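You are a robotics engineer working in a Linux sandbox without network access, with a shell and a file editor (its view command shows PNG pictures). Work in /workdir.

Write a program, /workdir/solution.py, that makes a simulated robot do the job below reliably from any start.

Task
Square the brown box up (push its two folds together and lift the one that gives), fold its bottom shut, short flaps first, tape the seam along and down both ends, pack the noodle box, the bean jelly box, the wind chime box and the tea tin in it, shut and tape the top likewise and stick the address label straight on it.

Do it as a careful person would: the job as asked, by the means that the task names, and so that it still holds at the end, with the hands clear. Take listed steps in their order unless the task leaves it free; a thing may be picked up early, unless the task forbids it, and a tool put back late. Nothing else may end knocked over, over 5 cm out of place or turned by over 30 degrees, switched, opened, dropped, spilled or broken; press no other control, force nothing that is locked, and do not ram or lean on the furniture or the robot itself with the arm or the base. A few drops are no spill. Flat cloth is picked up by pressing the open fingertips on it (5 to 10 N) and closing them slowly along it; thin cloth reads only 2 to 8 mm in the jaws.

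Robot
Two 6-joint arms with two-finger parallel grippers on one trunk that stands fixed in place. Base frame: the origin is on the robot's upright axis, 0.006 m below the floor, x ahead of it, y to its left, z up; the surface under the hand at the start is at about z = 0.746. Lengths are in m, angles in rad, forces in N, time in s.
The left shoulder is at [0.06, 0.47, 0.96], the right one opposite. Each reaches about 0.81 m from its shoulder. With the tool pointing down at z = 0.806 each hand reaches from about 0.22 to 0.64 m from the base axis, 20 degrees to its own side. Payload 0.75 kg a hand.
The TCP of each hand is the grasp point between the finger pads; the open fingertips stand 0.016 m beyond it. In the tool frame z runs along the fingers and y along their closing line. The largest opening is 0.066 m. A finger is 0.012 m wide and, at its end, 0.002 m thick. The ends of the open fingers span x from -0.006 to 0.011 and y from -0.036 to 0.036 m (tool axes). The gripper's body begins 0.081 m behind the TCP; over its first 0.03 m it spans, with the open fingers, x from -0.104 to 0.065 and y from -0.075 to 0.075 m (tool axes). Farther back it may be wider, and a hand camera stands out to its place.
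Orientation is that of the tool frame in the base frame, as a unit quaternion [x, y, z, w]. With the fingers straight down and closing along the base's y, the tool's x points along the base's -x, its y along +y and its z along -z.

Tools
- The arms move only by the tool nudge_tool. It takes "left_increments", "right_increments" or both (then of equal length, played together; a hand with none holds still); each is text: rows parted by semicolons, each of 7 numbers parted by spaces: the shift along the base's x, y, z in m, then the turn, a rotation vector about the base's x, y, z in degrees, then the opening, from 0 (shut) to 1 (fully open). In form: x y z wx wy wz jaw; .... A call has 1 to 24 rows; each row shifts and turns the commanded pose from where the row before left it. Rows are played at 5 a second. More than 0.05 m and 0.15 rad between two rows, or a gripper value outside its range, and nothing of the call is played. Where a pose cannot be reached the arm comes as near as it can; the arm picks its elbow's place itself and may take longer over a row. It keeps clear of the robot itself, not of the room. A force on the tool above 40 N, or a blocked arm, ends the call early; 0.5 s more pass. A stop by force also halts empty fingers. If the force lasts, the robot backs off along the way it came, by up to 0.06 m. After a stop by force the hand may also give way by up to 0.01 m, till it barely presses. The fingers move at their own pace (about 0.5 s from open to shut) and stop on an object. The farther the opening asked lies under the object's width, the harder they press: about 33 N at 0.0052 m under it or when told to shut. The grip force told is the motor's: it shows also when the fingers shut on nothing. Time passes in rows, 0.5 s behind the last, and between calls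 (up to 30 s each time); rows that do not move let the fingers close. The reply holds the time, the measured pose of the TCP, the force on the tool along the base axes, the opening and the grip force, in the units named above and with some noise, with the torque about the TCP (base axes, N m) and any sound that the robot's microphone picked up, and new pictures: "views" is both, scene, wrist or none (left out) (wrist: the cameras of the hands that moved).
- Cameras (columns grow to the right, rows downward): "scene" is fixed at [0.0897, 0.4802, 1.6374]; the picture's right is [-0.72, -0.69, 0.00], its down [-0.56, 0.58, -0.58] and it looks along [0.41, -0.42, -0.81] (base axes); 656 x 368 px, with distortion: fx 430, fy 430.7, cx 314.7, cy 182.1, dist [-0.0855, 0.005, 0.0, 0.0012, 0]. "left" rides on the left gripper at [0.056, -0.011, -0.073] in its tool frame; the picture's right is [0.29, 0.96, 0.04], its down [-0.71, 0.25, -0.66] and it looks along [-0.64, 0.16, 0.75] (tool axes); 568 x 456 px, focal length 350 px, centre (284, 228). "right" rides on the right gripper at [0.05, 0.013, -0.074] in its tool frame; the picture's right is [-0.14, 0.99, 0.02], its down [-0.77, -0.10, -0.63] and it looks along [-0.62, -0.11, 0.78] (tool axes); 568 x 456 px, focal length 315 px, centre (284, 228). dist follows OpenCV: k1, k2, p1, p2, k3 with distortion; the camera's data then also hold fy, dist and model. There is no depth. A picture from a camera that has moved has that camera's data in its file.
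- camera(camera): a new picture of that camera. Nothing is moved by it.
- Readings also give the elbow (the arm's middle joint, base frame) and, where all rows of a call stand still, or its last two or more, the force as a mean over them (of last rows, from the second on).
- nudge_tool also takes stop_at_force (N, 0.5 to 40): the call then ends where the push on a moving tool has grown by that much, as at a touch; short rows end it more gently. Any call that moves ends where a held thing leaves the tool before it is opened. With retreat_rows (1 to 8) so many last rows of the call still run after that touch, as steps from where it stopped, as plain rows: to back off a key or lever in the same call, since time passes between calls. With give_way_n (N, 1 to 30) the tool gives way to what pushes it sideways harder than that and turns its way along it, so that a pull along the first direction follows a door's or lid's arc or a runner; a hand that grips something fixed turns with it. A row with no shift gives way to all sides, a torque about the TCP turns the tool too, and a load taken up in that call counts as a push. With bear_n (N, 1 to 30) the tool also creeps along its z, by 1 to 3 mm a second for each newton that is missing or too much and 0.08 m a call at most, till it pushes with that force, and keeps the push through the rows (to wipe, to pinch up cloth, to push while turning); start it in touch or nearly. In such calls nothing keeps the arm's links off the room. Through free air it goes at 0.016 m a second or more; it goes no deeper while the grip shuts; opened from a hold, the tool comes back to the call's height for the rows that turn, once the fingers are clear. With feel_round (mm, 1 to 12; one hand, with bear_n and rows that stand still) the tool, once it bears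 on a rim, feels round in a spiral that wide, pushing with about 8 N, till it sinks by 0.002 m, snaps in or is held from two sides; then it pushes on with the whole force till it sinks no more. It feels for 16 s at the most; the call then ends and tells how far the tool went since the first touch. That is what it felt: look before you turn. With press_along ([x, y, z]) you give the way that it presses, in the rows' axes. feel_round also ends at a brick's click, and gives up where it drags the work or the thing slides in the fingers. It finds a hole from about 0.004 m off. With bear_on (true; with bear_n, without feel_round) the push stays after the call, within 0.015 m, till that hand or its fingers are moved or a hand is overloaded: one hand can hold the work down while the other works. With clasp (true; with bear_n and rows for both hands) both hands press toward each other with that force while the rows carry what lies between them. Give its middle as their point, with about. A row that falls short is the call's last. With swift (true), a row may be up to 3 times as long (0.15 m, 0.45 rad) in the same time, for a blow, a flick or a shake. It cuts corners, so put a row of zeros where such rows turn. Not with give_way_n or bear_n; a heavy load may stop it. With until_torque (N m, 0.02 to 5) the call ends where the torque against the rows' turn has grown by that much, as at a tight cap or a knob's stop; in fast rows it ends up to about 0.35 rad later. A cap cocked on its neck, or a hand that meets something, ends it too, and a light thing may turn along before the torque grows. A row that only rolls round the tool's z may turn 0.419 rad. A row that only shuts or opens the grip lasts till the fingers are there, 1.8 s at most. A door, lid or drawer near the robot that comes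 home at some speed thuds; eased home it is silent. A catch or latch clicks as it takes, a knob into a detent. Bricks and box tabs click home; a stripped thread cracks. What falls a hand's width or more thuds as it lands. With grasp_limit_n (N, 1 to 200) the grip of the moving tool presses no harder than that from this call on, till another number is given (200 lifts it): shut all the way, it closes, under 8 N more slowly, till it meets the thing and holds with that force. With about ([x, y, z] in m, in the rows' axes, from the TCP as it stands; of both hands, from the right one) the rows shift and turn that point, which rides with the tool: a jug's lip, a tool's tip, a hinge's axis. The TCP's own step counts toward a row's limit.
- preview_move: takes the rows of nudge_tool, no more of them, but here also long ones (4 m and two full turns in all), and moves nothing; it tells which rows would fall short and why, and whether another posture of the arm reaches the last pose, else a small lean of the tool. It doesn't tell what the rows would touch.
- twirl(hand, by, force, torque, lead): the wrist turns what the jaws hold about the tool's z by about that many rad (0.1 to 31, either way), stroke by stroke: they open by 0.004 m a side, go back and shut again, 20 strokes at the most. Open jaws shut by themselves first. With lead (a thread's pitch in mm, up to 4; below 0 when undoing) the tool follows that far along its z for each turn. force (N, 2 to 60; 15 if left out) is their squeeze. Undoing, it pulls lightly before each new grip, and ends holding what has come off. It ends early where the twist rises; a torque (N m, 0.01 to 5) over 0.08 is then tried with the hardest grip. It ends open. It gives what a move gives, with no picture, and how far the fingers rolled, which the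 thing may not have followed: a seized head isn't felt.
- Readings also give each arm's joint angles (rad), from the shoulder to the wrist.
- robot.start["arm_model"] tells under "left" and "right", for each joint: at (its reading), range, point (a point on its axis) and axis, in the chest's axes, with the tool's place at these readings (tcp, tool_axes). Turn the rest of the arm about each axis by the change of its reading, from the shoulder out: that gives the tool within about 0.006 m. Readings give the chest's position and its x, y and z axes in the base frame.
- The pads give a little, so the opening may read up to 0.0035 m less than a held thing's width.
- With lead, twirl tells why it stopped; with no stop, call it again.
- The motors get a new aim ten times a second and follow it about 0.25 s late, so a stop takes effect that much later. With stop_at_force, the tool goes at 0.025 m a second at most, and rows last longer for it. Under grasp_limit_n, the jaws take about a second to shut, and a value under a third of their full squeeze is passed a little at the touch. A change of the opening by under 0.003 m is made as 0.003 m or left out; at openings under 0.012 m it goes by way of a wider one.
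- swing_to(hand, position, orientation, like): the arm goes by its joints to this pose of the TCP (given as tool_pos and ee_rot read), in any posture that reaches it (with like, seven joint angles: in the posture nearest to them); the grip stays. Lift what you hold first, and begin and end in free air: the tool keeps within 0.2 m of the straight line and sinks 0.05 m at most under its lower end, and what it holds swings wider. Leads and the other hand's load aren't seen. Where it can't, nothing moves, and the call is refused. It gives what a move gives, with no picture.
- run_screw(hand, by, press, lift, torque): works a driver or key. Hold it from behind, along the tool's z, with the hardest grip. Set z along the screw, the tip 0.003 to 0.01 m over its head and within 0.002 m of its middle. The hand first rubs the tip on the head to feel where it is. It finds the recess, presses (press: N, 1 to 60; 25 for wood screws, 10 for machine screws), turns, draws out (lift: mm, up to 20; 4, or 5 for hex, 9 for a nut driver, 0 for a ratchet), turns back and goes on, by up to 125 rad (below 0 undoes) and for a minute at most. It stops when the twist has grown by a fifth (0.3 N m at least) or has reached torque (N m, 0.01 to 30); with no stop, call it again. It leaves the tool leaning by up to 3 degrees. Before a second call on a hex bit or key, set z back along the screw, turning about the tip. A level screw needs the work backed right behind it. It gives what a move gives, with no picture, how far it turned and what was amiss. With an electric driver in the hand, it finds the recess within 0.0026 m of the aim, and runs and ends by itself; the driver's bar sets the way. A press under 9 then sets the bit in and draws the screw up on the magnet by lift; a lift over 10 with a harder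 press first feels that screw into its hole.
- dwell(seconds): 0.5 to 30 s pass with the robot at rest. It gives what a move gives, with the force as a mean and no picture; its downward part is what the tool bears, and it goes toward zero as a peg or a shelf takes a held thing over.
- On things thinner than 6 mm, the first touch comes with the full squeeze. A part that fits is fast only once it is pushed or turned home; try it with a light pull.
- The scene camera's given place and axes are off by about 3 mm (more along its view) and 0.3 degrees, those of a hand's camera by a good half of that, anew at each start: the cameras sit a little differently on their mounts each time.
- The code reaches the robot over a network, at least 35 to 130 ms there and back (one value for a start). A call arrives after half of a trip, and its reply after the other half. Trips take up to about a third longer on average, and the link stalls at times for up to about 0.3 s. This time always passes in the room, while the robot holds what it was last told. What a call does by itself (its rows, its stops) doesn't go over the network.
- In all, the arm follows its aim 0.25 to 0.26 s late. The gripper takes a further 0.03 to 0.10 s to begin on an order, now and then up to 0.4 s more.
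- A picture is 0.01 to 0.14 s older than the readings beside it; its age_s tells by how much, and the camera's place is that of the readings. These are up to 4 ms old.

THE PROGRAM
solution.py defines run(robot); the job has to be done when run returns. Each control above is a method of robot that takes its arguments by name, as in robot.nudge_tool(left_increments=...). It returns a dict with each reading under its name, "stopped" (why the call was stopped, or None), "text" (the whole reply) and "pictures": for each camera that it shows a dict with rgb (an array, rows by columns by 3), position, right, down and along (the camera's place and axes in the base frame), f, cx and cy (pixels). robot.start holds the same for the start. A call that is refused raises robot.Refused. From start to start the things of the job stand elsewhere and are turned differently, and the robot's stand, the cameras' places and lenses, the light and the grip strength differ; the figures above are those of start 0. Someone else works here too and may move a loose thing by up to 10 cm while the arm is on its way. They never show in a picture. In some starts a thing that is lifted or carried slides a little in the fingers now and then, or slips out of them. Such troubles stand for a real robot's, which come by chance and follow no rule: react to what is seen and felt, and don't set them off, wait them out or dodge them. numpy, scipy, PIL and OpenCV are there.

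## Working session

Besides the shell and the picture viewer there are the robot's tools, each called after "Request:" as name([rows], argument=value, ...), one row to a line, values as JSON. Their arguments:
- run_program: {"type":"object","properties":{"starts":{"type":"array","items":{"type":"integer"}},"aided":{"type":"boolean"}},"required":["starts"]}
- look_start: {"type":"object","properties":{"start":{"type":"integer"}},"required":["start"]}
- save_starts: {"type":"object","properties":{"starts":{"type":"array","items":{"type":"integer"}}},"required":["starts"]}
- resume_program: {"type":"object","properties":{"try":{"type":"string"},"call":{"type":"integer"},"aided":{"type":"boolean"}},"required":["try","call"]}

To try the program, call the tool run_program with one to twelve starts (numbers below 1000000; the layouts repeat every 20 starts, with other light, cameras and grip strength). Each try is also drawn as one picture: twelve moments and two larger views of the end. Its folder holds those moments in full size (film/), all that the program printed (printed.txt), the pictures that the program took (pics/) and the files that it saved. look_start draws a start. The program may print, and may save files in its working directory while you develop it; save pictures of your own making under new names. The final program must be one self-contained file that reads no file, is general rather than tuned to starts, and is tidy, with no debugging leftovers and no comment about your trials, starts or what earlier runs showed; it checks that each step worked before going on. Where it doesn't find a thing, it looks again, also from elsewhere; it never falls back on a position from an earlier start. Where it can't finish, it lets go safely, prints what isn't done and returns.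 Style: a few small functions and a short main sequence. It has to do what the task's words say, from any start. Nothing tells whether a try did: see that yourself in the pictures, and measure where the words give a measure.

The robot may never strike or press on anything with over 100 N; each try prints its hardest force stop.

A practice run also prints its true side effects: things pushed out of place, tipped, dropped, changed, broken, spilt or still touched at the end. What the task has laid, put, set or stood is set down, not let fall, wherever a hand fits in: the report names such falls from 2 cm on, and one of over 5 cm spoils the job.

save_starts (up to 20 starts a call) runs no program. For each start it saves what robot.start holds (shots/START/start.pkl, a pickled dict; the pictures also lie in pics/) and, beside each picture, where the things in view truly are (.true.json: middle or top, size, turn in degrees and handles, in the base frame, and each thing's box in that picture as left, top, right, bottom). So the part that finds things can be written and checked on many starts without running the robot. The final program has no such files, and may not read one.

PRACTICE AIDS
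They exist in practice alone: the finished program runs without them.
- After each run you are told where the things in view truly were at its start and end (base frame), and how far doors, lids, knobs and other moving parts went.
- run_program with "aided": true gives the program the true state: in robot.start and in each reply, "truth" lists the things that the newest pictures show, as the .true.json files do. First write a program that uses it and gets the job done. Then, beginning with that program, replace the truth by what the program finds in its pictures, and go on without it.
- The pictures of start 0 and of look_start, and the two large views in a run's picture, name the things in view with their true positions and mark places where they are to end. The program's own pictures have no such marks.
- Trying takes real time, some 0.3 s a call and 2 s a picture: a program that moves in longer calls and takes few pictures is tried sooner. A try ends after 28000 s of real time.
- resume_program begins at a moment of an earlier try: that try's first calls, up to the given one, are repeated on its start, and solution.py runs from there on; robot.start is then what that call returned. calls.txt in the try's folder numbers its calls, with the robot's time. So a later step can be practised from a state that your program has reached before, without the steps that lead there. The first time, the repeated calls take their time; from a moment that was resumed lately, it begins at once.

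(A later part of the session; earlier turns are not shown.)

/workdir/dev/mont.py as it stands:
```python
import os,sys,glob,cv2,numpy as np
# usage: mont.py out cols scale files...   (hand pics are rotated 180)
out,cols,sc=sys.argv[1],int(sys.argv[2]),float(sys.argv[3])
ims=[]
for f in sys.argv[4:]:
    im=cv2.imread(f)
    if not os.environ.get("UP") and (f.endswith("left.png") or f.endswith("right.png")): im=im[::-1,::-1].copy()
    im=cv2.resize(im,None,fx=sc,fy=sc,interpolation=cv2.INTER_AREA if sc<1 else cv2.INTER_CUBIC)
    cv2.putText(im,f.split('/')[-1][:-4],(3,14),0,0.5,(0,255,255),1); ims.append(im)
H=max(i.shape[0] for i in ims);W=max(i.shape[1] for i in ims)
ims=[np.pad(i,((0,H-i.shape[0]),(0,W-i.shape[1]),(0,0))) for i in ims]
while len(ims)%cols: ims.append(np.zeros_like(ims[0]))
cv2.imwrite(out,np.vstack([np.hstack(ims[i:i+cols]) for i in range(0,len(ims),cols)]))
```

```bash
cd /workdir && P=runs/193_start402/pics; python3 dev/mont.py /tmp/m.png 3 0.9 $P/090_scene.png $P/219_scene.png $P/237_right.png $P/261_scene.png $P/311_right.png $P/335_scene.png $P/373_scene.png $P/385_right.png runs/193_start402/film/04_570s.png; cat src/f_hands.py
```

```text
# ---------------------------------------------------------------- taking and putting things

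ABOVE = CEILING + 0.03
NOSE_ROOM = 0.1  # the gun's nose keeps so far from the table's edge, so that it comes down on the table even if it sags


def raised(T, height):
    return shift(0, 0, height) @ T


def hold_on(thing, spin, along=0):
    """The level frame at the place where the fingertips take a thing."""
    return thing.T @ shift(thing.kind.hold(thing.size) + along * X) @ turn(Z, spin)


def grasp(hold, pitch, roll=0):
    return tip_at(hold @ turn(X, roll), (0, 0, 0), (sin(pitch), 0, -cos(pitch)), Y)


def over(arm, T, height):
    """The pose so high over T; near the end of its reach the hand leans back there."""
    tip = pose((T @ TIP)[:3, 3])
    lean = np.interp(norm(apply(raised(T, height), -HAND * Z) - arm.shoulder), (0.51, 0.58), (0, 16))
    return raised(tip @ turn(unit(np.cross(tip[:3, 3] - arm.shoulder, Z)), lean) @ inv(tip) @ T, height)


def feel_table(bench, arm):
    """Lower the fingertips in small steps till they are held up, and tell how high they are then."""
    def lowest(T):
        return arm.hand_points(T, arm.opening)[:, 2].min()

    for height in bench.table[2, 3] + np.arange(0.002, -0.014, -0.002):
        bench.go(arm, raised(arm.aim, height - lowest(arm.aim)), speed=0.03)
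        if lowest(arm.at) - height > (0.001 if arm.force > 17 else 0.005):
            break
    return lowest(arm.at)


def from_close_by(bench, arm, thing):
    """The thing as the hand over it sees it. A poor view stops the hand, unless a second search has found the thing unmoved."""
    seen, share = bench.refine(thing, [bench.snap(arm)], 0.001, (30, 16, 8, 4, 3))
    off = max(apart(seen.T, thing.T) / (0.012, 0.12))
    if off < 1 and share > 0.2 + 0.2 * off:
        return seen
    if apart(thing.T, bench.doubted)[0] < 0.006:
        return thing
    bench.doubted = thing.T
    raise Missed(f"the {thing.kind.name} has moved")


def take(bench, arm, kind, plan):
    """Check that a thing is still there, and shut the fingers on it."""
    if not bench.other(arm).busy:
        bench.park(bench.other(arm))
    bench.reach(arm, plan)
    thing = bench.things[kind]
    spin, pitch, roll, along = (plan.choice.get(name, 0) for name in ("spin", "pitch", "roll", "along"))
    bench.go(arm, raised(grasp(hold_on(thing, spin, along), pitch, roll), 0.045))
    bench.settle(arm)
    seen = from_close_by(bench, arm, thing)
    T = grasp(hold_on(seen, spin, along), pitch, roll)
    bench.go(arm, raised(T, 0.032), speed=0.05)
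    bench.settle(arm)
    bench.go(arm, T, speed=0.04)
    bench.grip([arm], 0, kind.force)
    squarely = spin if kind is TIN else round(spin / 90) * 90
    arm.carry(seen.moved(inv(grasp(hold_on(seen, squarely, along), pitch))))
    if abs(arm.width - np.ptp(arm.cargo[-1].corners[:, 1])) > max(0.006, abs(roll) / 1800):
        raise Missed(f"the fingers did not shut well on the {kind.name}")
    bench.things[kind] = seen
    if kind is GUN and not bench.gun_place:
        bench.gun_place = seen


def release(bench, arm, T, opening):
    """Let go of what the hand holds, which has come to rest with the tool at T."""
    bench.grip([arm], opening)
    bench.things[arm.held.kind] = arm.held.moved(T).lying()
    arm.carry()


def let_go(bench, arm):
    """Open the hand and draw it back and up."""
    arm.carry()
    bench.grip([arm], min(arm.width + 0.012, OPEN))
    arm.busy, back = False, raised(arm.aim @ shift(0, 0, -0.04), 0.01)
    with suppress(Trouble):
        bench.go(arm, back, speed=0.06)
        bench.go(arm, over(arm, back, bench.headroom(back)))


def again(bench, attempt, *arguments):
    """Make an attempt at handling a thing, and make it anew where the thing was missed."""
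    for last in (False, False, False, True):
        try:
            return attempt(bench, *arguments)
        except Missed:
            if last:
                raise
            let_go(bench, min(bench.arms, key=lambda arm: (arm.busy, not arm.cargo, arm.at[2, 3])))


def way_to_move(bench, thing, moves):
    """The arm and the best plan for moving a thing. Each move is a function from its hold to where that may go."""
    def way_of(opening, spin, pitch, roll, along, move):
        usual, hold = hold_on(thing, spin), hold_on(thing, spin, along)
        here, there = grasp(hold, pitch, roll), grasp(move(usual) @ inv(usual) @ hold, pitch)
        return [over(arm, here, ABOVE), here, over(arm, there, bench.headroom(there)), raised(there, 0.04), there]

    def plan_for(holds, rolls):
        return arm.choose(way_of, bench.room() + beside, touched, [2] * (kind is not GUN), opening=kind.openings(thing.size),
                          spin=kind.spins, pitch=kind.pitches, roll=rolls, along=holds, move=moves)

    kind, arm = thing.kind, bench.nearest_arm(thing.T)
    beside = [block for block in bench.loose(kind) if not bench.box.holds(block)]
    touched = bench.carton() + bench.loose() + [bench.top()]
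    plan = plan_for([0], (0, 12, -12))
    for too_hard, rolls in ((1.3, (0, 12, -12)), (2, (22, -22)), (2, (32, -32))):
        if plan.cost > too_hard:
            plan = min(plan, plan_for(kind.other_holds, rolls), key=lambda plan: plan.cost)
    return arm, plan


def put(bench, arm, way, opening):
    """Bring what the hand holds down by a way of three poses, and leave it there."""
    if arm.held.kind is not GUN:
        bench.reach(arm, Plan(0, arm.effort(way)[1], way, opening, None))
        bench.go(arm, way[1], speed=0.07)
        bench.settle(arm)
    bench.go(arm, raised(way[2], -0.003), speed=0.03)
    release(bench, arm, way[2], min(opening, arm.width + 0.012))
    bench.go(arm, way[1], way[0], speed=0.07)


def transfer(bench, kind, arm, plan):
    """Lift a thing over to another place; the heavy gun is slid there."""
    take(bench, arm, kind, plan)
    if kind is not GUN:
        bench.go(arm, raised(arm.aim, 0.035), plan.way[0], speed=0.05)
    put(bench, arm, plan.way[2:], plan.opening)


def obstacles(bench, kind):
    """What a thing that is set down on the table has to keep away from."""
    rims = [span(bench.table, (-1, -1, -1), corner) for corner in ((-0.015, 1, 1), (1, -0.61, 1))]
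    return bench.loose(kind) + bench.carton() + bench.room() + rims


def opened_box(bench):
    """The box as it will stand to be packed."""
    return Carton(level(*bench.work_spot, bench.table[2, 3] + TOP, ASLANT), 90, (-36, -50) * 2, (90,) * 4)


def on_spot(bench, thing):
    """How far a thing reaches into the room that the box needs on its work spot."""
    return SWING - clearance(vec(*bench.work_spot, thing.T[2, 3])[None], thing.blocks(), SWING)


def lifting(bench, gun, spin=180):
    """The way down to the gun's handle and up again. Held flat, the gun would sag, so its nose trails on the table."""
    def tilted(tilt, aside):
        move = nose @ turn(leftward, tilt) @ inv(nose)
        T = raised(move @ here, gun.T[2, 3] - gun.moved(move).foot())
        nearer = np.clip(norm(apply(T, -HAND * Z) - shoulder) - 0.45, 0, (inv(bench.table) @ nose)[0, 3] - NOSE_ROOM)
        return shift((aside * leftward - nearer * np.cross(leftward, Z)) * ramp(tilt, 0, 30)) @ T

    def in_the_way(aside):
        return bench.clutter_near(gun.moved(tilted(48, aside) @ inv(here)), 0.03)

    shoulder, nose, here = bench.right.shoulder, pose((gun.T @ ROLLER.T)[:3, 3]), grasp(hold_on(gun, spin), 0)
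    leftward = unit(np.cross(Z, here[:3, 3] - shoulder))
    aside = min((0, 0.02, 0.04, 0.06), key=in_the_way)
    way = [tilted(tilt, aside) for tilt in (0, 12, 24, 36, 48)]
    return [raised(way[0], ABOVE)] + way + [raised(way[-1], 0.05)]


def gun_lane(bench):
    """The points that the gun passes through as it is lifted, also if it then sags."""
    gun = bench.things[GUN]
    way = lifting(bench, gun)[1:]
    sagged = way[-1] @ TIP @ turn(Y, -20) @ inv(TIP)
    return np.vstack([apply(T @ inv(way[0]), skins(gun.blocks())) for T in densely(way) + [sagged]])


def too_far(bench, gun):
    """How far the gun lies beyond where the right hand can lift it."""
    return max(norm(hold_on(gun, 0)[:2, 3] - bench.right.shoulder[:2]) - 0.51, 0)


def note_gun_moved(bench):
    """See how far the gun has come from where it was taken. Far from where it was put, someone else has moved it."""
    put_at = bench.things[GUN]
    bench.examine(put_at)
    after = bench.things[GUN] if apart(bench.things[GUN].T, put_at.T)[0] < 0.04 else put_at
    bench.gun_home, bench.gun_place = inv(after.T) @ bench.gun_place.T @ bench.gun_home, None


def slide_gun(bench, places):
    gun = bench.things[GUN]
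    transfer(bench, GUN, *way_to_move(bench, gun, [(T @ inv(gun.T)).dot for T in places]))
    note_gun_moved(bench)


def best_places(places, drawback):
    """The places with the least drawback, each bettered by small shifts and turns; the best one comes first."""
    def bettered(T):
        for step in (0.016, 0.016, 0.008, 0.008, 0.004):
            near = [T @ level(step * x, step * y, 0, 600 * step * yaw) for x, y, yaw in (0 * Z, X, -X, Y, -Y, Z, -Z)]
            T = min(near, key=drawback)
        return T

    places = sorted(map(bettered, sorted(places, key=drawback)[:20]), key=drawback)
    return [T for T in places if drawback(T) < drawback(places[0]) + 0.03]


def clear_gun(bench, points=np.zeros((1, 3))):
    """Slide the gun into reach, and just out of the way of a hand that is to pass through the points."""
    def drawback(T):
        moved = gun._replace(T=T)
        room = min(clearance(points, moved.blocks()) + 0.01, clearance(apply(T, own), others), 0.022)
        return apart(T, gun.T) @ (1, 0.1) + 3 * too_far(bench, moved) - 20 * room + 0.002 * bench.clutter_near(moved, 0.01)

    gun, others, own = bench.find(GUN), obstacles(bench, GUN), skins(GUN.bulk(GUN.size))
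    steps = np.linspace(-0.12, 0.12, 7)
    places = [gun.T @ level(x, y, 0, yaw) for x, y, yaw in itertools.product(steps, steps, (0, -20, 20))]
    slide_gun(bench, best_places(places, drawback)[:3])


def fetch_gun(bench):
    """Slide the gun back to where it was taken, if it has slipped from the fingers."""
    if bench.gun_place:
        bench.find(GUN)
        slide_gun(bench, [bench.gun_place.T])


def return_gun(bench):
    for _ in range(2):
        if max(apart(bench.gun_home, BASE) / (0.025, 0.25)) > 1:
            slide_gun(bench, [bench.find(GUN).T @ bench.gun_home])


def set_aside(bench, kind, points=np.zeros((1, 3))):
    """Move a thing to where it is easy to get at, and out of the way of a hand that is to pass through the points."""
    def drawback(T):
        own, fingers = thing._replace(T=T).blocks()[0], Block(T @ shift(0, 0, 0.03), vec(thing.size[0], 0.1, 0.06))
        column = own._replace(size=own.size + Z)
        room = min(clearance(own.skin, others, 0.014), clearance(bench.clutter, [column], 0.01) + 0.004)
        return (0.1 * abs(norm(T[:2, 3] - shoulder) - 0.4) + 2 * on_spot(bench, thing._replace(T=T)) - 20 * room
                - clearance(apply(T, [0.14 * Z]), opened, 0.1) - clearance(fingers.skin, others, 0.05)
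                - 3 * clearance(lane, [own], 0.014) - clearance(lane[::5], [column], 0.014) - 3 * clearance(points, [own], 0.025))

    thing, opened, others = bench.find(kind), opened_box(bench).blocks(), obstacles(bench, kind)
    arm = bench.nearest_arm(thing.T)
    shoulder, lane = arm.shoulder[:2], gun_lane(bench)[::2]
    places = [min((level(*shoulder, bench.table[2, 3], arm.sign * bearing) @ level(out, 0, 0, yaw)
                   for bearing in range(-20, 50, 4)), key=drawback)
              for out in np.arange(0.25, 0.53, 0.03) for yaw in (0, -30, 30, -60, 60, 90)]
    moves = [lambda hold, T=T: T @ shift(kind.hold(thing.size)) for T in best_places(places + [thing.T], drawback)]
    transfer(bench, kind, *way_to_move(bench, thing, moves))


def make_room(bench, points, kinds=(GUN, *GOODS)):
    """Move the things that lie where something is to pass through the points."""
    points = points[points[:, 2] < bench.table[2, 3] + CEILING]
    for kind in kinds:
        thing = bench.things[kind]
        if len(points) and not bench.box.holds(thing) and clearance(points, thing.blocks()) < 0.006:
            again(bench, clear_gun, points) if kind is GUN else again(bench, set_aside, kind, points)


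Each = namedtuple("Each", "left right")  # a stage that differs between the hands


def prepare(bench, hands, stages, **ranges):
    """Bring the hands to the first of some stages; hands[arm](arm, *stage, **choice) is the pose of each at a stage.

    For each hand the choice from the ranges is made that suits all stages best, and things that are in the way even
    so are first set aside. The result is a function that takes the hands on through stages, in step.
    """
    def way_of(arm, through, **choice):
        return [hands[arm](arm, *getattr(stage, arm.name, stage), **choice) for stage in through]

    def best(arm, blocks):
        return arm.choose(partial(way_of, arm, stages), bench.room() + blocks, [bench.top()], **ranges)

    def advance(further, speed=0.07):
        bench.move({arm: way_of(arm, further, **choices[arm]) for arm in hands}, speed)

    for arm in hands:
        if best(arm, bench.loose()).cost > 0.6:
            plan = best(arm, bench.things[LABEL].blocks())
            make_room(bench, np.vstack([arm.hand_points(T, plan.opening) for T in densely(plan.way)]))
    choices = {}
    for arm in hands:
        plan = best(arm, bench.loose())
        bench.reach(arm, plan)
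        choices[arm] = plan.choice
    return advance
```

View /tmp/m.png

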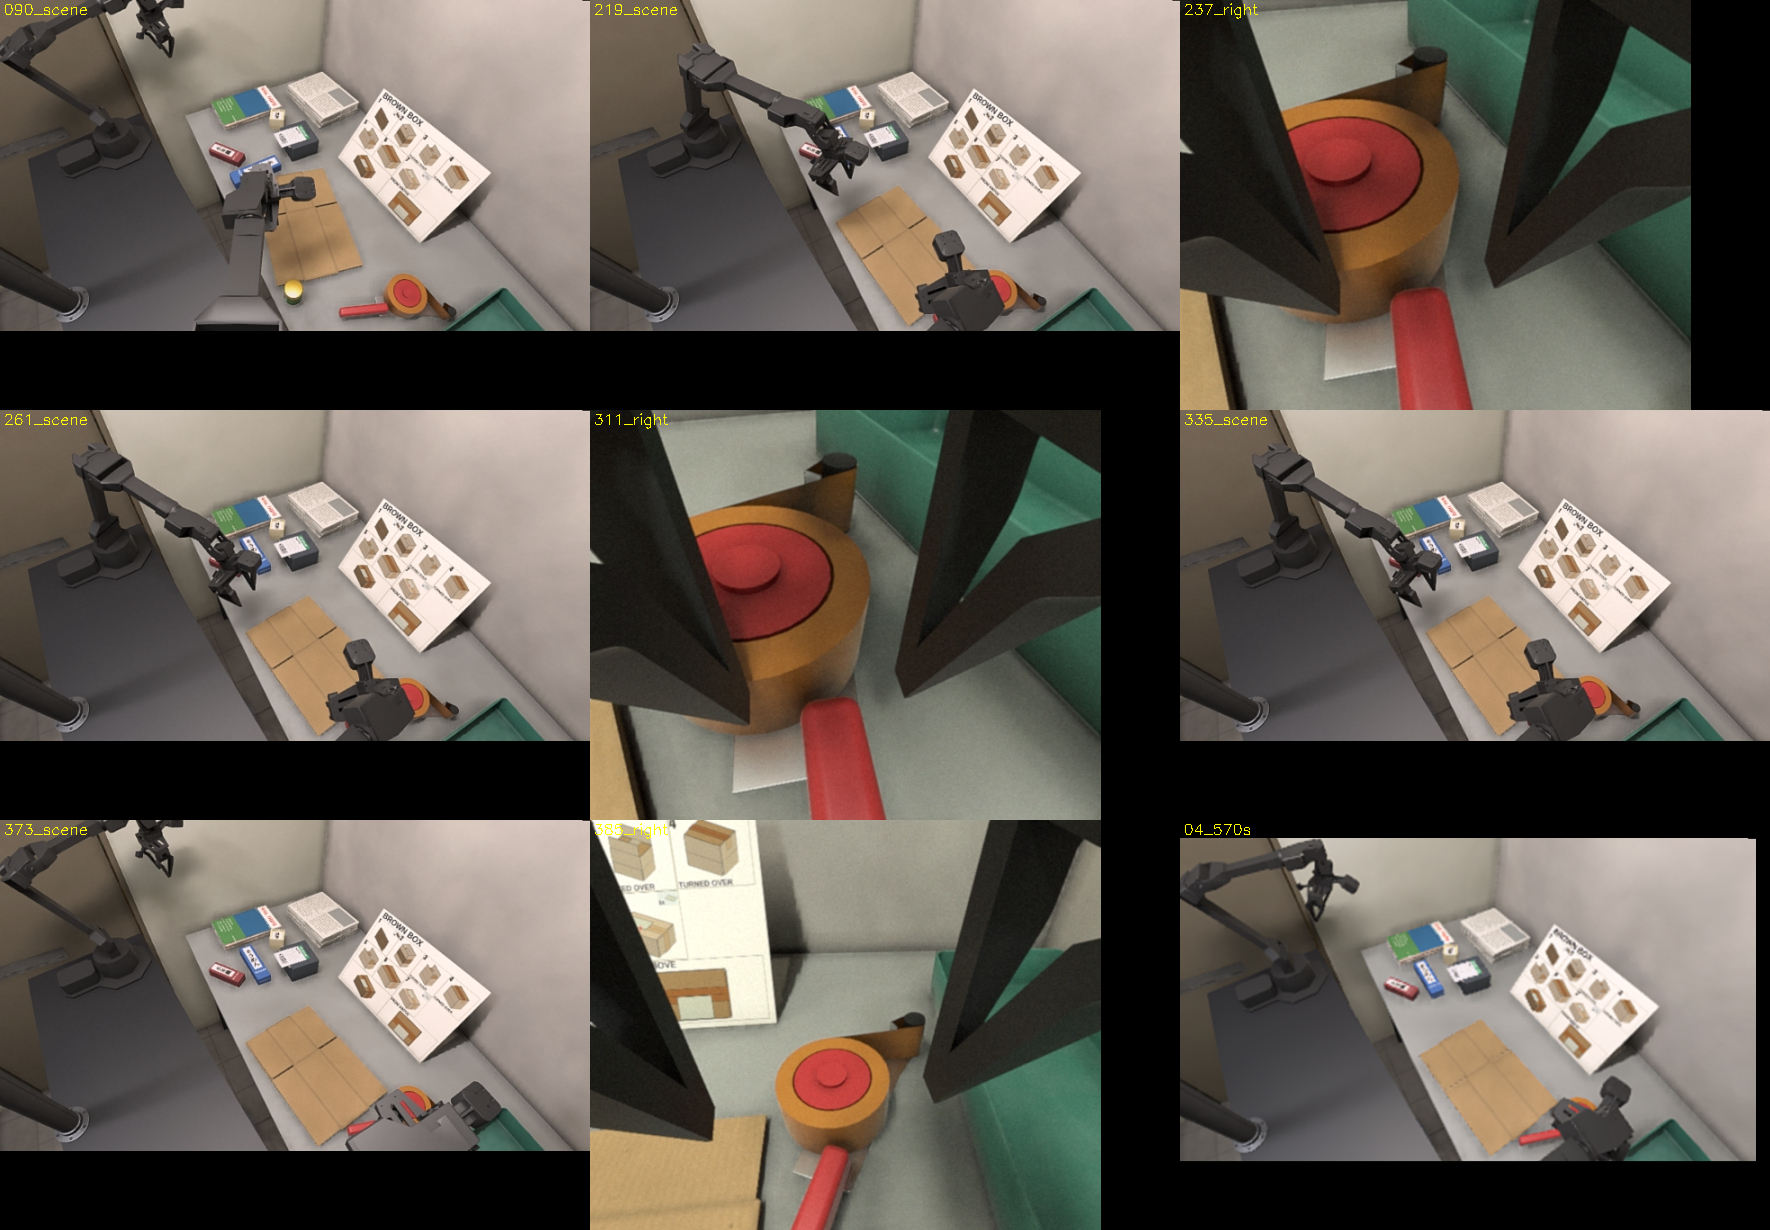

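```bash
cd /workdir && sed -n 199,216p runs/193_start402/calls.txt | cut -c1-400; cat src/b_arm.py
```

```text
199 343.8 s nudge_tool
200 345.9 s nudge_tool
201 347.3 s nudge_tool
202 348.4 s dwell
203 348.5 s camera
204 349.6 s nudge_tool
205 350.4 s nudge_tool
206 352.0 s nudge_tool
207 352.9 s nudge_tool
208 353.7 s swing_to
209 354.9 s nudge_tool
210 356.5 s nudge_tool
211 357.7 s nudge_tool
212 358.6 s swing_to
213 359.6 s nudge_tool
214 361.2 s nudge_tool
215 362.4 s nudge_tool
216 364.9 s nudge_tool
# ---------------------------------------------------------------- arms

UPPER_ARM, FOREARM, HAND, CRANK = 0.3059, 0.300, 0.200, 0.1965
JOINT_LOW = vec(-1.0, -1.78, 0.06, -3.0, -1.8, -3.0)
JOINT_HIGH = vec(2.0, 1.19, 3.05, 3.0, 2.15, 3.0)
FRICTION = vec(0.0026, 0.009, 0.007, 0.002, 0.004, 0.003)  # how far a joint trails its command
LOAD_FRICTION = vec(0, 0.44, 0, 0, 0, 0)  # and how much more, as a share of its sag
STIFFNESS = vec(110, 230, 700, 85, 140, 16)  # N m / rad
LEVER = vec(0.5, 0.5, 0.4, 0.2, 0.22, 0.12)  # about how far a joint moves the hand, m / rad
PARKED = vec(-0.1, -0.4, 1.8, 0, 1.6, 0)
OPEN = 0.066
TIP = shift(0.003, 0, 0.016)  # midway between the fingertips, in the tool frame

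Plan = namedtuple("Plan", "cost q way opening choice")


def tip_at(T, p, z, y):
    """The tool pose with the fingertips at p, the fingers along z and closing along y, all in the frame T."""
    return T @ pointing(p, z, y) @ inv(TIP)


def finger_parts(opening):
    """The corners of the two fingers in the tool frame."""
    sections = [((-0.002, 0.008), (0.0, 0.002), 0.016), ((-0.03, 0.03), (0.005, 0.031), -0.054),
                ((-0.03, 0.03), (0.0, 0.031), -0.072)]
    return [np.array([(xs[i], side * (opening / 2 + ys[j]), z) for i in (0, 1) for j in (0, 1) for xs, ys, z in ends])
            for side in (-1, 1) for ends in zip(sections, sections[1:])]


PALM = [span(BASE, low, high).corners for low, high in (
    ((-0.02, -0.075, -0.096), (0.02, 0.075, -0.072)), ((-0.035, -0.04, -0.2), (0.035, 0.04, -0.096)),
    ((0.02, -0.03, -0.11), (0.068, 0.03, -0.067)), ((-0.117, -0.027, -0.145), (-0.035, 0.027, -0.092)))]


@lru_cache(maxsize=None)
def hand_skin(opening):
    return np.vstack([skin(part, 0.011) for part in finger_parts(opening)] + [skin(part, 0.016) for part in PALM])


class Arm:
    """Kinematics and state of one arm. Joint angles are the true ones unless named otherwise."""

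    def __init__(self, name, start):
        self.name = name
        self.sign = -1.0 if name == "left" else 1.0
        self.shoulder = np.add(start["chest position"], start["arm_model"][name]["point"][1])
        tool = pose(start[name + "_tool_pos"], Rotation.from_quat(start[name + "_ee_rot"]).as_matrix())
        self.camera = inv(tool) @ camera_pose(start["pictures"][name])
        self.mount_error = BASE
        self.offset = np.zeros(6)  # true joint angles less their readings
        self.opening, self.busy = OPEN, False  # it is busy while it holds the box down
        self.carry()
        self.read(start)
        self.lose_track()

    def read(self, reply):
        self.reading = np.delete(reply[self.name + "_joint angles"], 2)
        self.width, self.squeeze = reply[self.name + "_gripper_width"], reply[self.name + "_grasp_force"]
        self.force = norm(reply[self.name + "_contact_force"])

    def lose_track(self):
        """Guess the commanded pose from the readings, till the next swing sets it anew."""
        self.lost = True
        self.trim = np.zeros(6)  # lasting difference between reading and command
        self.lead = np.zeros(6)  # how far the command runs ahead to overcome friction
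        self.wanted = self.reading
        self.command = self.step_to(self.q)

    def carry(self, thing=None):
        """Note what the hand holds, given in the tool frame."""
        self.held, self.cargo, self.weight = (thing, thing.blocks(), thing.kind.weight) if thing else (None, [], 0.0)
        self.cargo_skin = [block.skin for block in self.cargo]

    @property
    def q(self):
        return self.reading + self.offset

    @property
    def goal(self):
        return self.wanted + self.offset

    @property
    def at(self):
        """Where the tool is."""
        return self.fk(self.q)

    @property
    def aim(self):
        """Where the tool was last sent."""
        return self.fk(self.goal)

    def links(self, q):
        """Elbow, wrist and tool pose."""
        base = rot(Z * self.sign * q[0])
        elbow = self.shoulder + base @ vec(np.sin(q[1] + CRANK), 0, np.cos(q[1] + CRANK)) * UPPER_ARM
        fore = base @ rot(Y * (q[1] + q[2]))
        wrist = elbow + fore[:, 2] * FOREARM
        R = fore @ rot(Z * self.sign * q[3]) @ rot(Y * q[4]) @ rot(Z * self.sign * q[5])
        return elbow, wrist, pose(wrist + R[:, 2] * HAND, R)

    def fk(self, q):
        return self.links(q)[2]

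    def postures(self, T):
        """All joint angles that put the tool at T."""
        w = T[:3, 3] - T[:3, 2] * HAND - self.shoulder
        d = norm(w)
        if not 0.19 < d < UPPER_ARM + FOREARM - 0.006:
            return []
        yaw, lean = np.arctan2(w[1], w[0]), np.arctan2(np.hypot(w[0], w[1]), w[2])
        upper = lean - np.arccos((UPPER_ARM ** 2 + d * d - FOREARM ** 2) / (2 * UPPER_ARM * d)) - CRANK
        fore = lean + np.arccos((FOREARM ** 2 + d * d - UPPER_ARM ** 2) / (2 * FOREARM * d))
        M = (rot(Z * yaw) @ rot(Y * fore)).T @ T[:3, :3]
        both = [vec(self.sign * yaw, upper, fore - upper, self.sign * np.arctan2(k * M[1, 2], k * M[0, 2]),
                    k * np.arccos(np.clip(M[2, 2], -1, 1)), self.sign * np.arctan2(k * M[2, 1], -k * M[2, 0]))
                for k in (1, -1)]
        return [q for q in both if np.all((JOINT_LOW < q - self.offset) & (q - self.offset < JOINT_HIGH))]

    def ik(self, T, near):
        found = self.postures(T)
        if not found:
            raise Trouble(f"the {self.name} hand cannot reach {T[:3, 3].round(3)}")
        return min(found, key=lambda q: np.abs(q - near).sum())

    def strain(self, q):
        """How awkward a posture is: stretched, near a straight wrist, near a stop or with the elbow out. 1 is the most to use."""
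        stretch = norm(self.links(q)[1] - self.shoulder) + 0.009 * self.weight
        to_stop = np.minimum(q - self.offset - JOINT_LOW, JOINT_HIGH - q + self.offset).min()
        elbow_out = -np.sin(q[1]) * np.sin(q[0]) * (self.sign < 0)
        return max((stretch - 0.5) / 0.075, (0.45 - abs(q[4] - self.offset[4])) / 0.25, (0.3 - to_stop) / 0.27, elbow_out / 0.2,
                   -q[1] / 0.7, 0)

    def give(self, q, force, point):
        """How far the joints give under a force at a point of the tool frame."""
        elbow, wrist, T = self.links(q)
        across = rot(Z * self.sign * q[0]) @ Y
        axes = [Z * self.sign, across, across, unit(wrist - elbow) * self.sign,
                T[:3, :3] @ rot(-Z * self.sign * q[5]) @ Y, T[:3, 2] * self.sign]
        levers = apply(T, point) - [self.shoulder, self.shoulder, elbow, wrist, wrist, wrist]
        return np.sum(np.cross(levers, force) * axes, axis=1) / STIFFNESS

    def pressing(self, T, force, point=TIP[:3, 3]):
        """The pose to aim at so that the tool, held up at T, presses with that force, or as hard as the force limit allows."""
        outward = abs(force @ unit(T[:3, 3] - self.shoulder))  # this way the joints' friction counts toward the limit
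        force = force / max((norm(force) + 0.7 * outward) / 33, 1)
        return next((self.fk(q + self.give(q, force, point)) for q in self.postures(T)), T)

    def sag(self, q):
        """How far the joints give under the weight of the arm and its cargo."""
        elbow, wrist, T = self.links(q)
        out = rot(Z * self.sign * q[0]) @ X
        hand, fore = T[:3, 3] - wrist, unit(wrist - elbow)
        pitch_axis = T[:3, :3] @ rot(-Z * self.sign * q[5]) @ Y
        a, b, c = (elbow - self.shoulder) @ out, (wrist - elbow) @ out, hand @ out
        own = vec(0, 0.065 * a + 0.012 * b + 0.016 * c + 0.0065, 0.008 * (b + c) + 0.0036,
                  -0.04 * self.sign * np.cross(fore, hand)[2], -0.017 * np.cross(pitch_axis, hand)[2], 0)
        return own + (self.give(q, -self.weight * Z, self.cargo[0].T[:3, 3]) if self.weight else 0)

    def step_to(self, q):
        """Make q the goal and return the command that brings the arm there."""
        sag = self.sag(q)
        friction = FRICTION + LOAD_FRICTION * sag
        self.lead = np.clip(self.lead + 4 * (q - self.goal), -friction, friction)
        self.wanted = q - self.offset
        return self.fk(self.wanted + self.lead - sag - self.trim)

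    def hand_points(self, T, opening):
        """Points on the hand and its cargo."""
        return apply(T, np.vstack([hand_skin(round(opening, 3))] + self.cargo_skin))

    def limbs(self, q):
        """Upper arm and forearm as blocks."""
        elbow, wrist, _ = self.links(q)
        across = rot(Z * self.sign * q[0]) @ Y
        return [Block(pointing((a + b) / 2, b - a, across), vec(thick, 0.09, 0.35))
                for a, b, thick in ((self.shoulder, elbow, 0.13), (elbow, wrist, 0.07))]

    def blocks(self, q):
        """The whole arm as an obstacle."""
        T = self.fk(q)
        hand = [span(T, part.min(0), part.max(0)) for part in finger_parts(self.opening) + PALM]
        return hand + self.limbs(q) + [block.moved(T) for block in self.cargo]

    def choose(self, way_of, blocks, touched=(), breaks=(), **ranges):
        """The best of the ways way_of(**choice), for all choices from the ranges; early values are preferred.

        A way is a list of tool poses, with free travel at its breaks; one of the ranges is the opening. Only the ends
        of the fingers may come near the touched blocks. A cost over 1 tells that the way is too tight or too far off.
        """
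        best = Plan(np.inf, None, [self.aim], self.opening, None)
        for ranks in sorted(itertools.product(*(range(len(values)) for values in ranges.values())), key=sum):
            if 0.02 * sum(ranks) > best.cost:
                break
            choice = {name: values[k] for (name, values), k in zip(ranges.items(), ranks)}
            way, points = way_of(**choice), hand_skin(round(choice["opening"], 3))
            parts = np.split(np.array(way), breaks)
            efforts = [self.effort(part) for part in parts]
            cost, q = max(effort for effort, _ in efforts) + 0.02 * sum(ranks), efforts[0][1]
            tight = 0.0
            for T in itertools.chain.from_iterable(map(densely, parts)):
                if cost + tight >= best.cost:
                    break
                room = min(clearance(self.hand_points(T, choice["opening"]), blocks),
                           clearance(apply(T, points[points[:, 2] < -0.03]), touched))
                tight = max(tight, max(1.2 - room / 0.012, 0) ** 2)
            if cost + tight < best.cost:
                best = Plan(cost + tight, q, way, choice["opening"], choice)
        return best

    def follow(self, way, q):
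        """The postures along a way that is begun in the posture q, and more between them where they differ much."""
        path = [q]
        for A, B in zip(way, way[1:]):
            parts = int(np.abs(self.ik(B, path[-1]) - path[-1]).max() / 0.7) + 1
            for T in [blend(A, B, k / parts) for k in range(1, parts)] + [B]:
                path.append(self.ik(T, path[-1]))
        return path

    def effort(self, way):
        """How hard it is on the arm to follow a way, and the posture to begin it in."""
        options = [(np.inf, None)]
        for q in self.postures(way[0]):
            with suppress(Trouble):
                path = self.follow(way, q)
                if np.abs(np.diff(path, axis=0)).max(initial=0) < 1.2:
                    options.append((0.7 * max(map(self.strain, path)) ** 3 + 0.08 * norm((q - self.goal) * LEVER), q))
        return min(options, key=lambda option: option[0])

    def exits(self, q):
        """Postures by which the hand may get from q out into free air."""
        T = self.fk(q)
        out = unit((T[:3, 3] - self.shoulder) * (1, 1, 0))
        steps = [up * (Z - out * up) + aside * np.cross(Z, out) - back * T[:3, 2]
                 for back, aside, up in itertools.product((0, 0.05), (0, 0.05, -0.05), (0, 0.06, 0.14, 0.24))]
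        near = [self.ik(shift(step) @ T, q) for step in steps[1:] if self.postures(shift(step) @ T)]
        high = [vec(pan, *lift, *q[3:]) for pan in (q[0], 0.15, 0.5) for lift in ((-0.1, 1.6), (-0.1, 1.2))]
        return [k for k in near + high if self.strain(k) <= max(1, self.strain(q))]

    def route(self, q, blocks, tight=False):
        """The shortest chain of joint moves from the present goal to q that keeps clear of the blocks.

        Near its ends it may come as near to each block as it is there, and a tight route as near to all as to the nearest.
        """
        def room(k):
            forearm = self.limbs(k)[1].corners
            gaps = np.minimum(clearances(self.hand_points(self.fk(k), max(self.opening, self.width)), blocks),
                              clearances(np.vstack(np.linspace(forearm[::2], forearm[1::2], 8)), blocks) + 0.01)
            return gaps.min(initial=1) if tight else gaps

        def free(k):
            first, last = (gaps - 0.003 + 0.06 * norm((k - end) * LEVER) for end, gaps in ends)
            return np.all(room(k) > np.minimum(first, last).clip(max=0.02))

        @lru_cache(maxsize=None)
        def barred(a, b):
            between = np.linspace(nodes[a], nodes[b], int(lengths[a, b] / 0.014) + 2)
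            return not all(map(free, np.random.default_rng(0).permutation(between)))

        ends = [(k, room(k)) for k in (self.goal, q)]
        nodes = np.array([self.goal, q, *filter(free, self.exits(self.goal) + self.exits(q))])
        lengths = np.linalg.norm((nodes - nodes[:, None]) * LEVER, axis=2) + 0.01
        while (onward := dijkstra(lengths, indices=1, return_predecessors=True)[1])[0] >= 0:
            chain = [0]
            while chain[-1] != 1 and not barred(chain[-1], onward[chain[-1]]):
                chain.append(onward[chain[-1]])
            if chain[-1] == 1:
                return nodes[chain]
            lengths[onward[chain[-1]], chain[-1]] = np.inf
        if tight:
            raise Trouble(f"there is no clear way for the {self.name} arm")
        return self.route(q, blocks, tight=True)


def row_text(A, B, opening):
    return " ".join(f"{v:.6f}" for v in (*(B - A)[:3, 3], *np.degrees(rotvec(B @ inv(A))), min(opening / OPEN, 1)))


class Motion:
    """Moves both arms."""

    def __init__(self, robot):
        self.robot, self.heard = robot, []
        self.left, self.right = self.arms = Arm("left", robot.start), Arm("right", robot.start)

    def other(self, arm):
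        return self.right if arm is self.left else self.left

    def call(self, control, arms=(), **arguments):
        """Use one of the robot's controls, which moves the given arms."""
        try:
            reply = getattr(self.robot, control)(**arguments)
        except self.robot.Refused as refusal:
            raise Trouble(f"the robot refused a move: {refusal}")
        for arm in self.arms:
            arm.read(reply)
        self.heard += re.findall(r"\w+", "".join(re.findall(r"heard:(.*)", reply["text"])))
        if reply["stopped"] or "out of reach" in reply["text"] and "grasp_limit_n" not in arguments:
            for arm in self.arms if reply["stopped"] else arms:
                arm.lose_track()
            kind = Missed if "left the tool" in reply["text"] else OutOfReach if "out of reach" in reply["text"] else Blocked
            raise kind(f"a move was cut short: {reply['stopped'] or 'out of reach'}")
        return reply

    def wait(self, seconds):
        self.call("dwell", seconds=seconds)

    def swing(self, arm, q):
        """Go to q through free air; this also makes the commanded pose known."""
        arm.command, arm.lost = arm.step_to(q), False
        self.call("swing_to", [arm], hand=arm.name, position=arm.command[:3, 3].tolist(),
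                  orientation=Rotation.from_matrix(arm.command[:3, :3]).as_quat().tolist(),
                  like=np.insert(q - arm.offset, 2, 0).tolist())

    def play(self, paths, **options):
        """Follow joint paths, one for each arm that moves; the shorter path waits at its end."""
        rows = {arm: [] for arm in paths}
        for arm, path in paths.items():
            if arm.lost:
                self.swing(arm, path[0])
        for k in range(max(map(len, paths.values()))):
            targets = {arm: arm.step_to(path[min(k, len(path) - 1)]) for arm, path in paths.items()}
            parts = max(int(max(apart(arm.command, T) / (0.048, 0.145))) + 1 for arm, T in targets.items())
            for arm, T in targets.items():
                way = [blend(arm.command, T, part / parts) for part in range(parts + 1)]
                rows[arm] += [row_text(A, B, arm.opening) for A, B in zip(way, way[1:])]
                arm.command = T
        count = len(next(iter(rows.values())))
        for chunk in np.array_split(np.arange(count), (count + 23) // 24):
            texts = {arm.name + "_increments": ";".join(rows[arm][k] for k in chunk) for arm in paths}
            self.call("nudge_tool", paths, **texts, **options)

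    def move(self, ways, speed=0.1):
        """Go along straight lines through the given poses, the arms keeping in step."""
        paths = {arm: [arm.goal] for arm in ways}
        for targets in zip(*ways.values()):
            legs = {arm: (arm.fk(paths[arm][-1]), T) for arm, T in zip(ways, targets)}
            parts = max(int(max(apart(*leg) / (speed / 5, min(speed * 1.4, 0.13)))) + 1 for leg in legs.values())
            for (arm, leg), k in itertools.product(legs.items(), range(parts)):
                paths[arm].append(arm.ik(blend(*leg, (k + 1) / parts), paths[arm][-1]))
                if np.abs(paths[arm][-1] - paths[arm][-2]).max() > 0.7:
                    raise Trouble(f"the {arm.name} wrist would flip")
        self.play({arm: path[1:] for arm, path in paths.items()})

    def go(self, arm, *way, speed=0.1):
        self.move({arm: way}, speed)

    def travel(self, arm, q, blocks):
        """Go to the posture q by a clear route."""
        blocks = blocks + self.other(arm).blocks(self.other(arm).q)
        arm.trim = arm.trim / 2
        for last_try in (False, False, True):
            chain = arm.route(q, blocks)
            pace = np.maximum(LEVER / (0.025 if arm.cargo else 0.045), 1 / 0.16)
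            path = [k for a, b in zip(chain, chain[1:]) for k in np.linspace(a, b, int(norm((b - a) * pace)) + 2)][1:]
            try:
                return self.play({arm: path})
            except Blocked:
                reached = np.argmin([norm((k - arm.q) * LEVER) for k in path])
                self.swing(arm, path[max(reached - 2, 0)])
                raise
            except OutOfReach:
                if last_try:
                    raise

    def settle(self, *arms):
        """In free air, take out what is left between goal and reading."""
        for _ in range(3):
            off = [arm for arm in arms if max(apart(arm.at, arm.aim) / (0.0025, 0.02)) > 1]
            if not off:
                return
            for arm in off:
                error = arm.q - arm.goal
                arm.trim = np.clip(arm.trim + 0.6 * error, -0.04, 0.04)
                arm.lead = arm.lead - 4 * error
            self.play({arm: [arm.goal] for arm in off})

    def grip(self, arms, opening, force=200):
        for arm in arms:
            arm.opening = opening
        self.play({arm: [arm.goal] * 2 for arm in arms}, grasp_limit_n=force)
```

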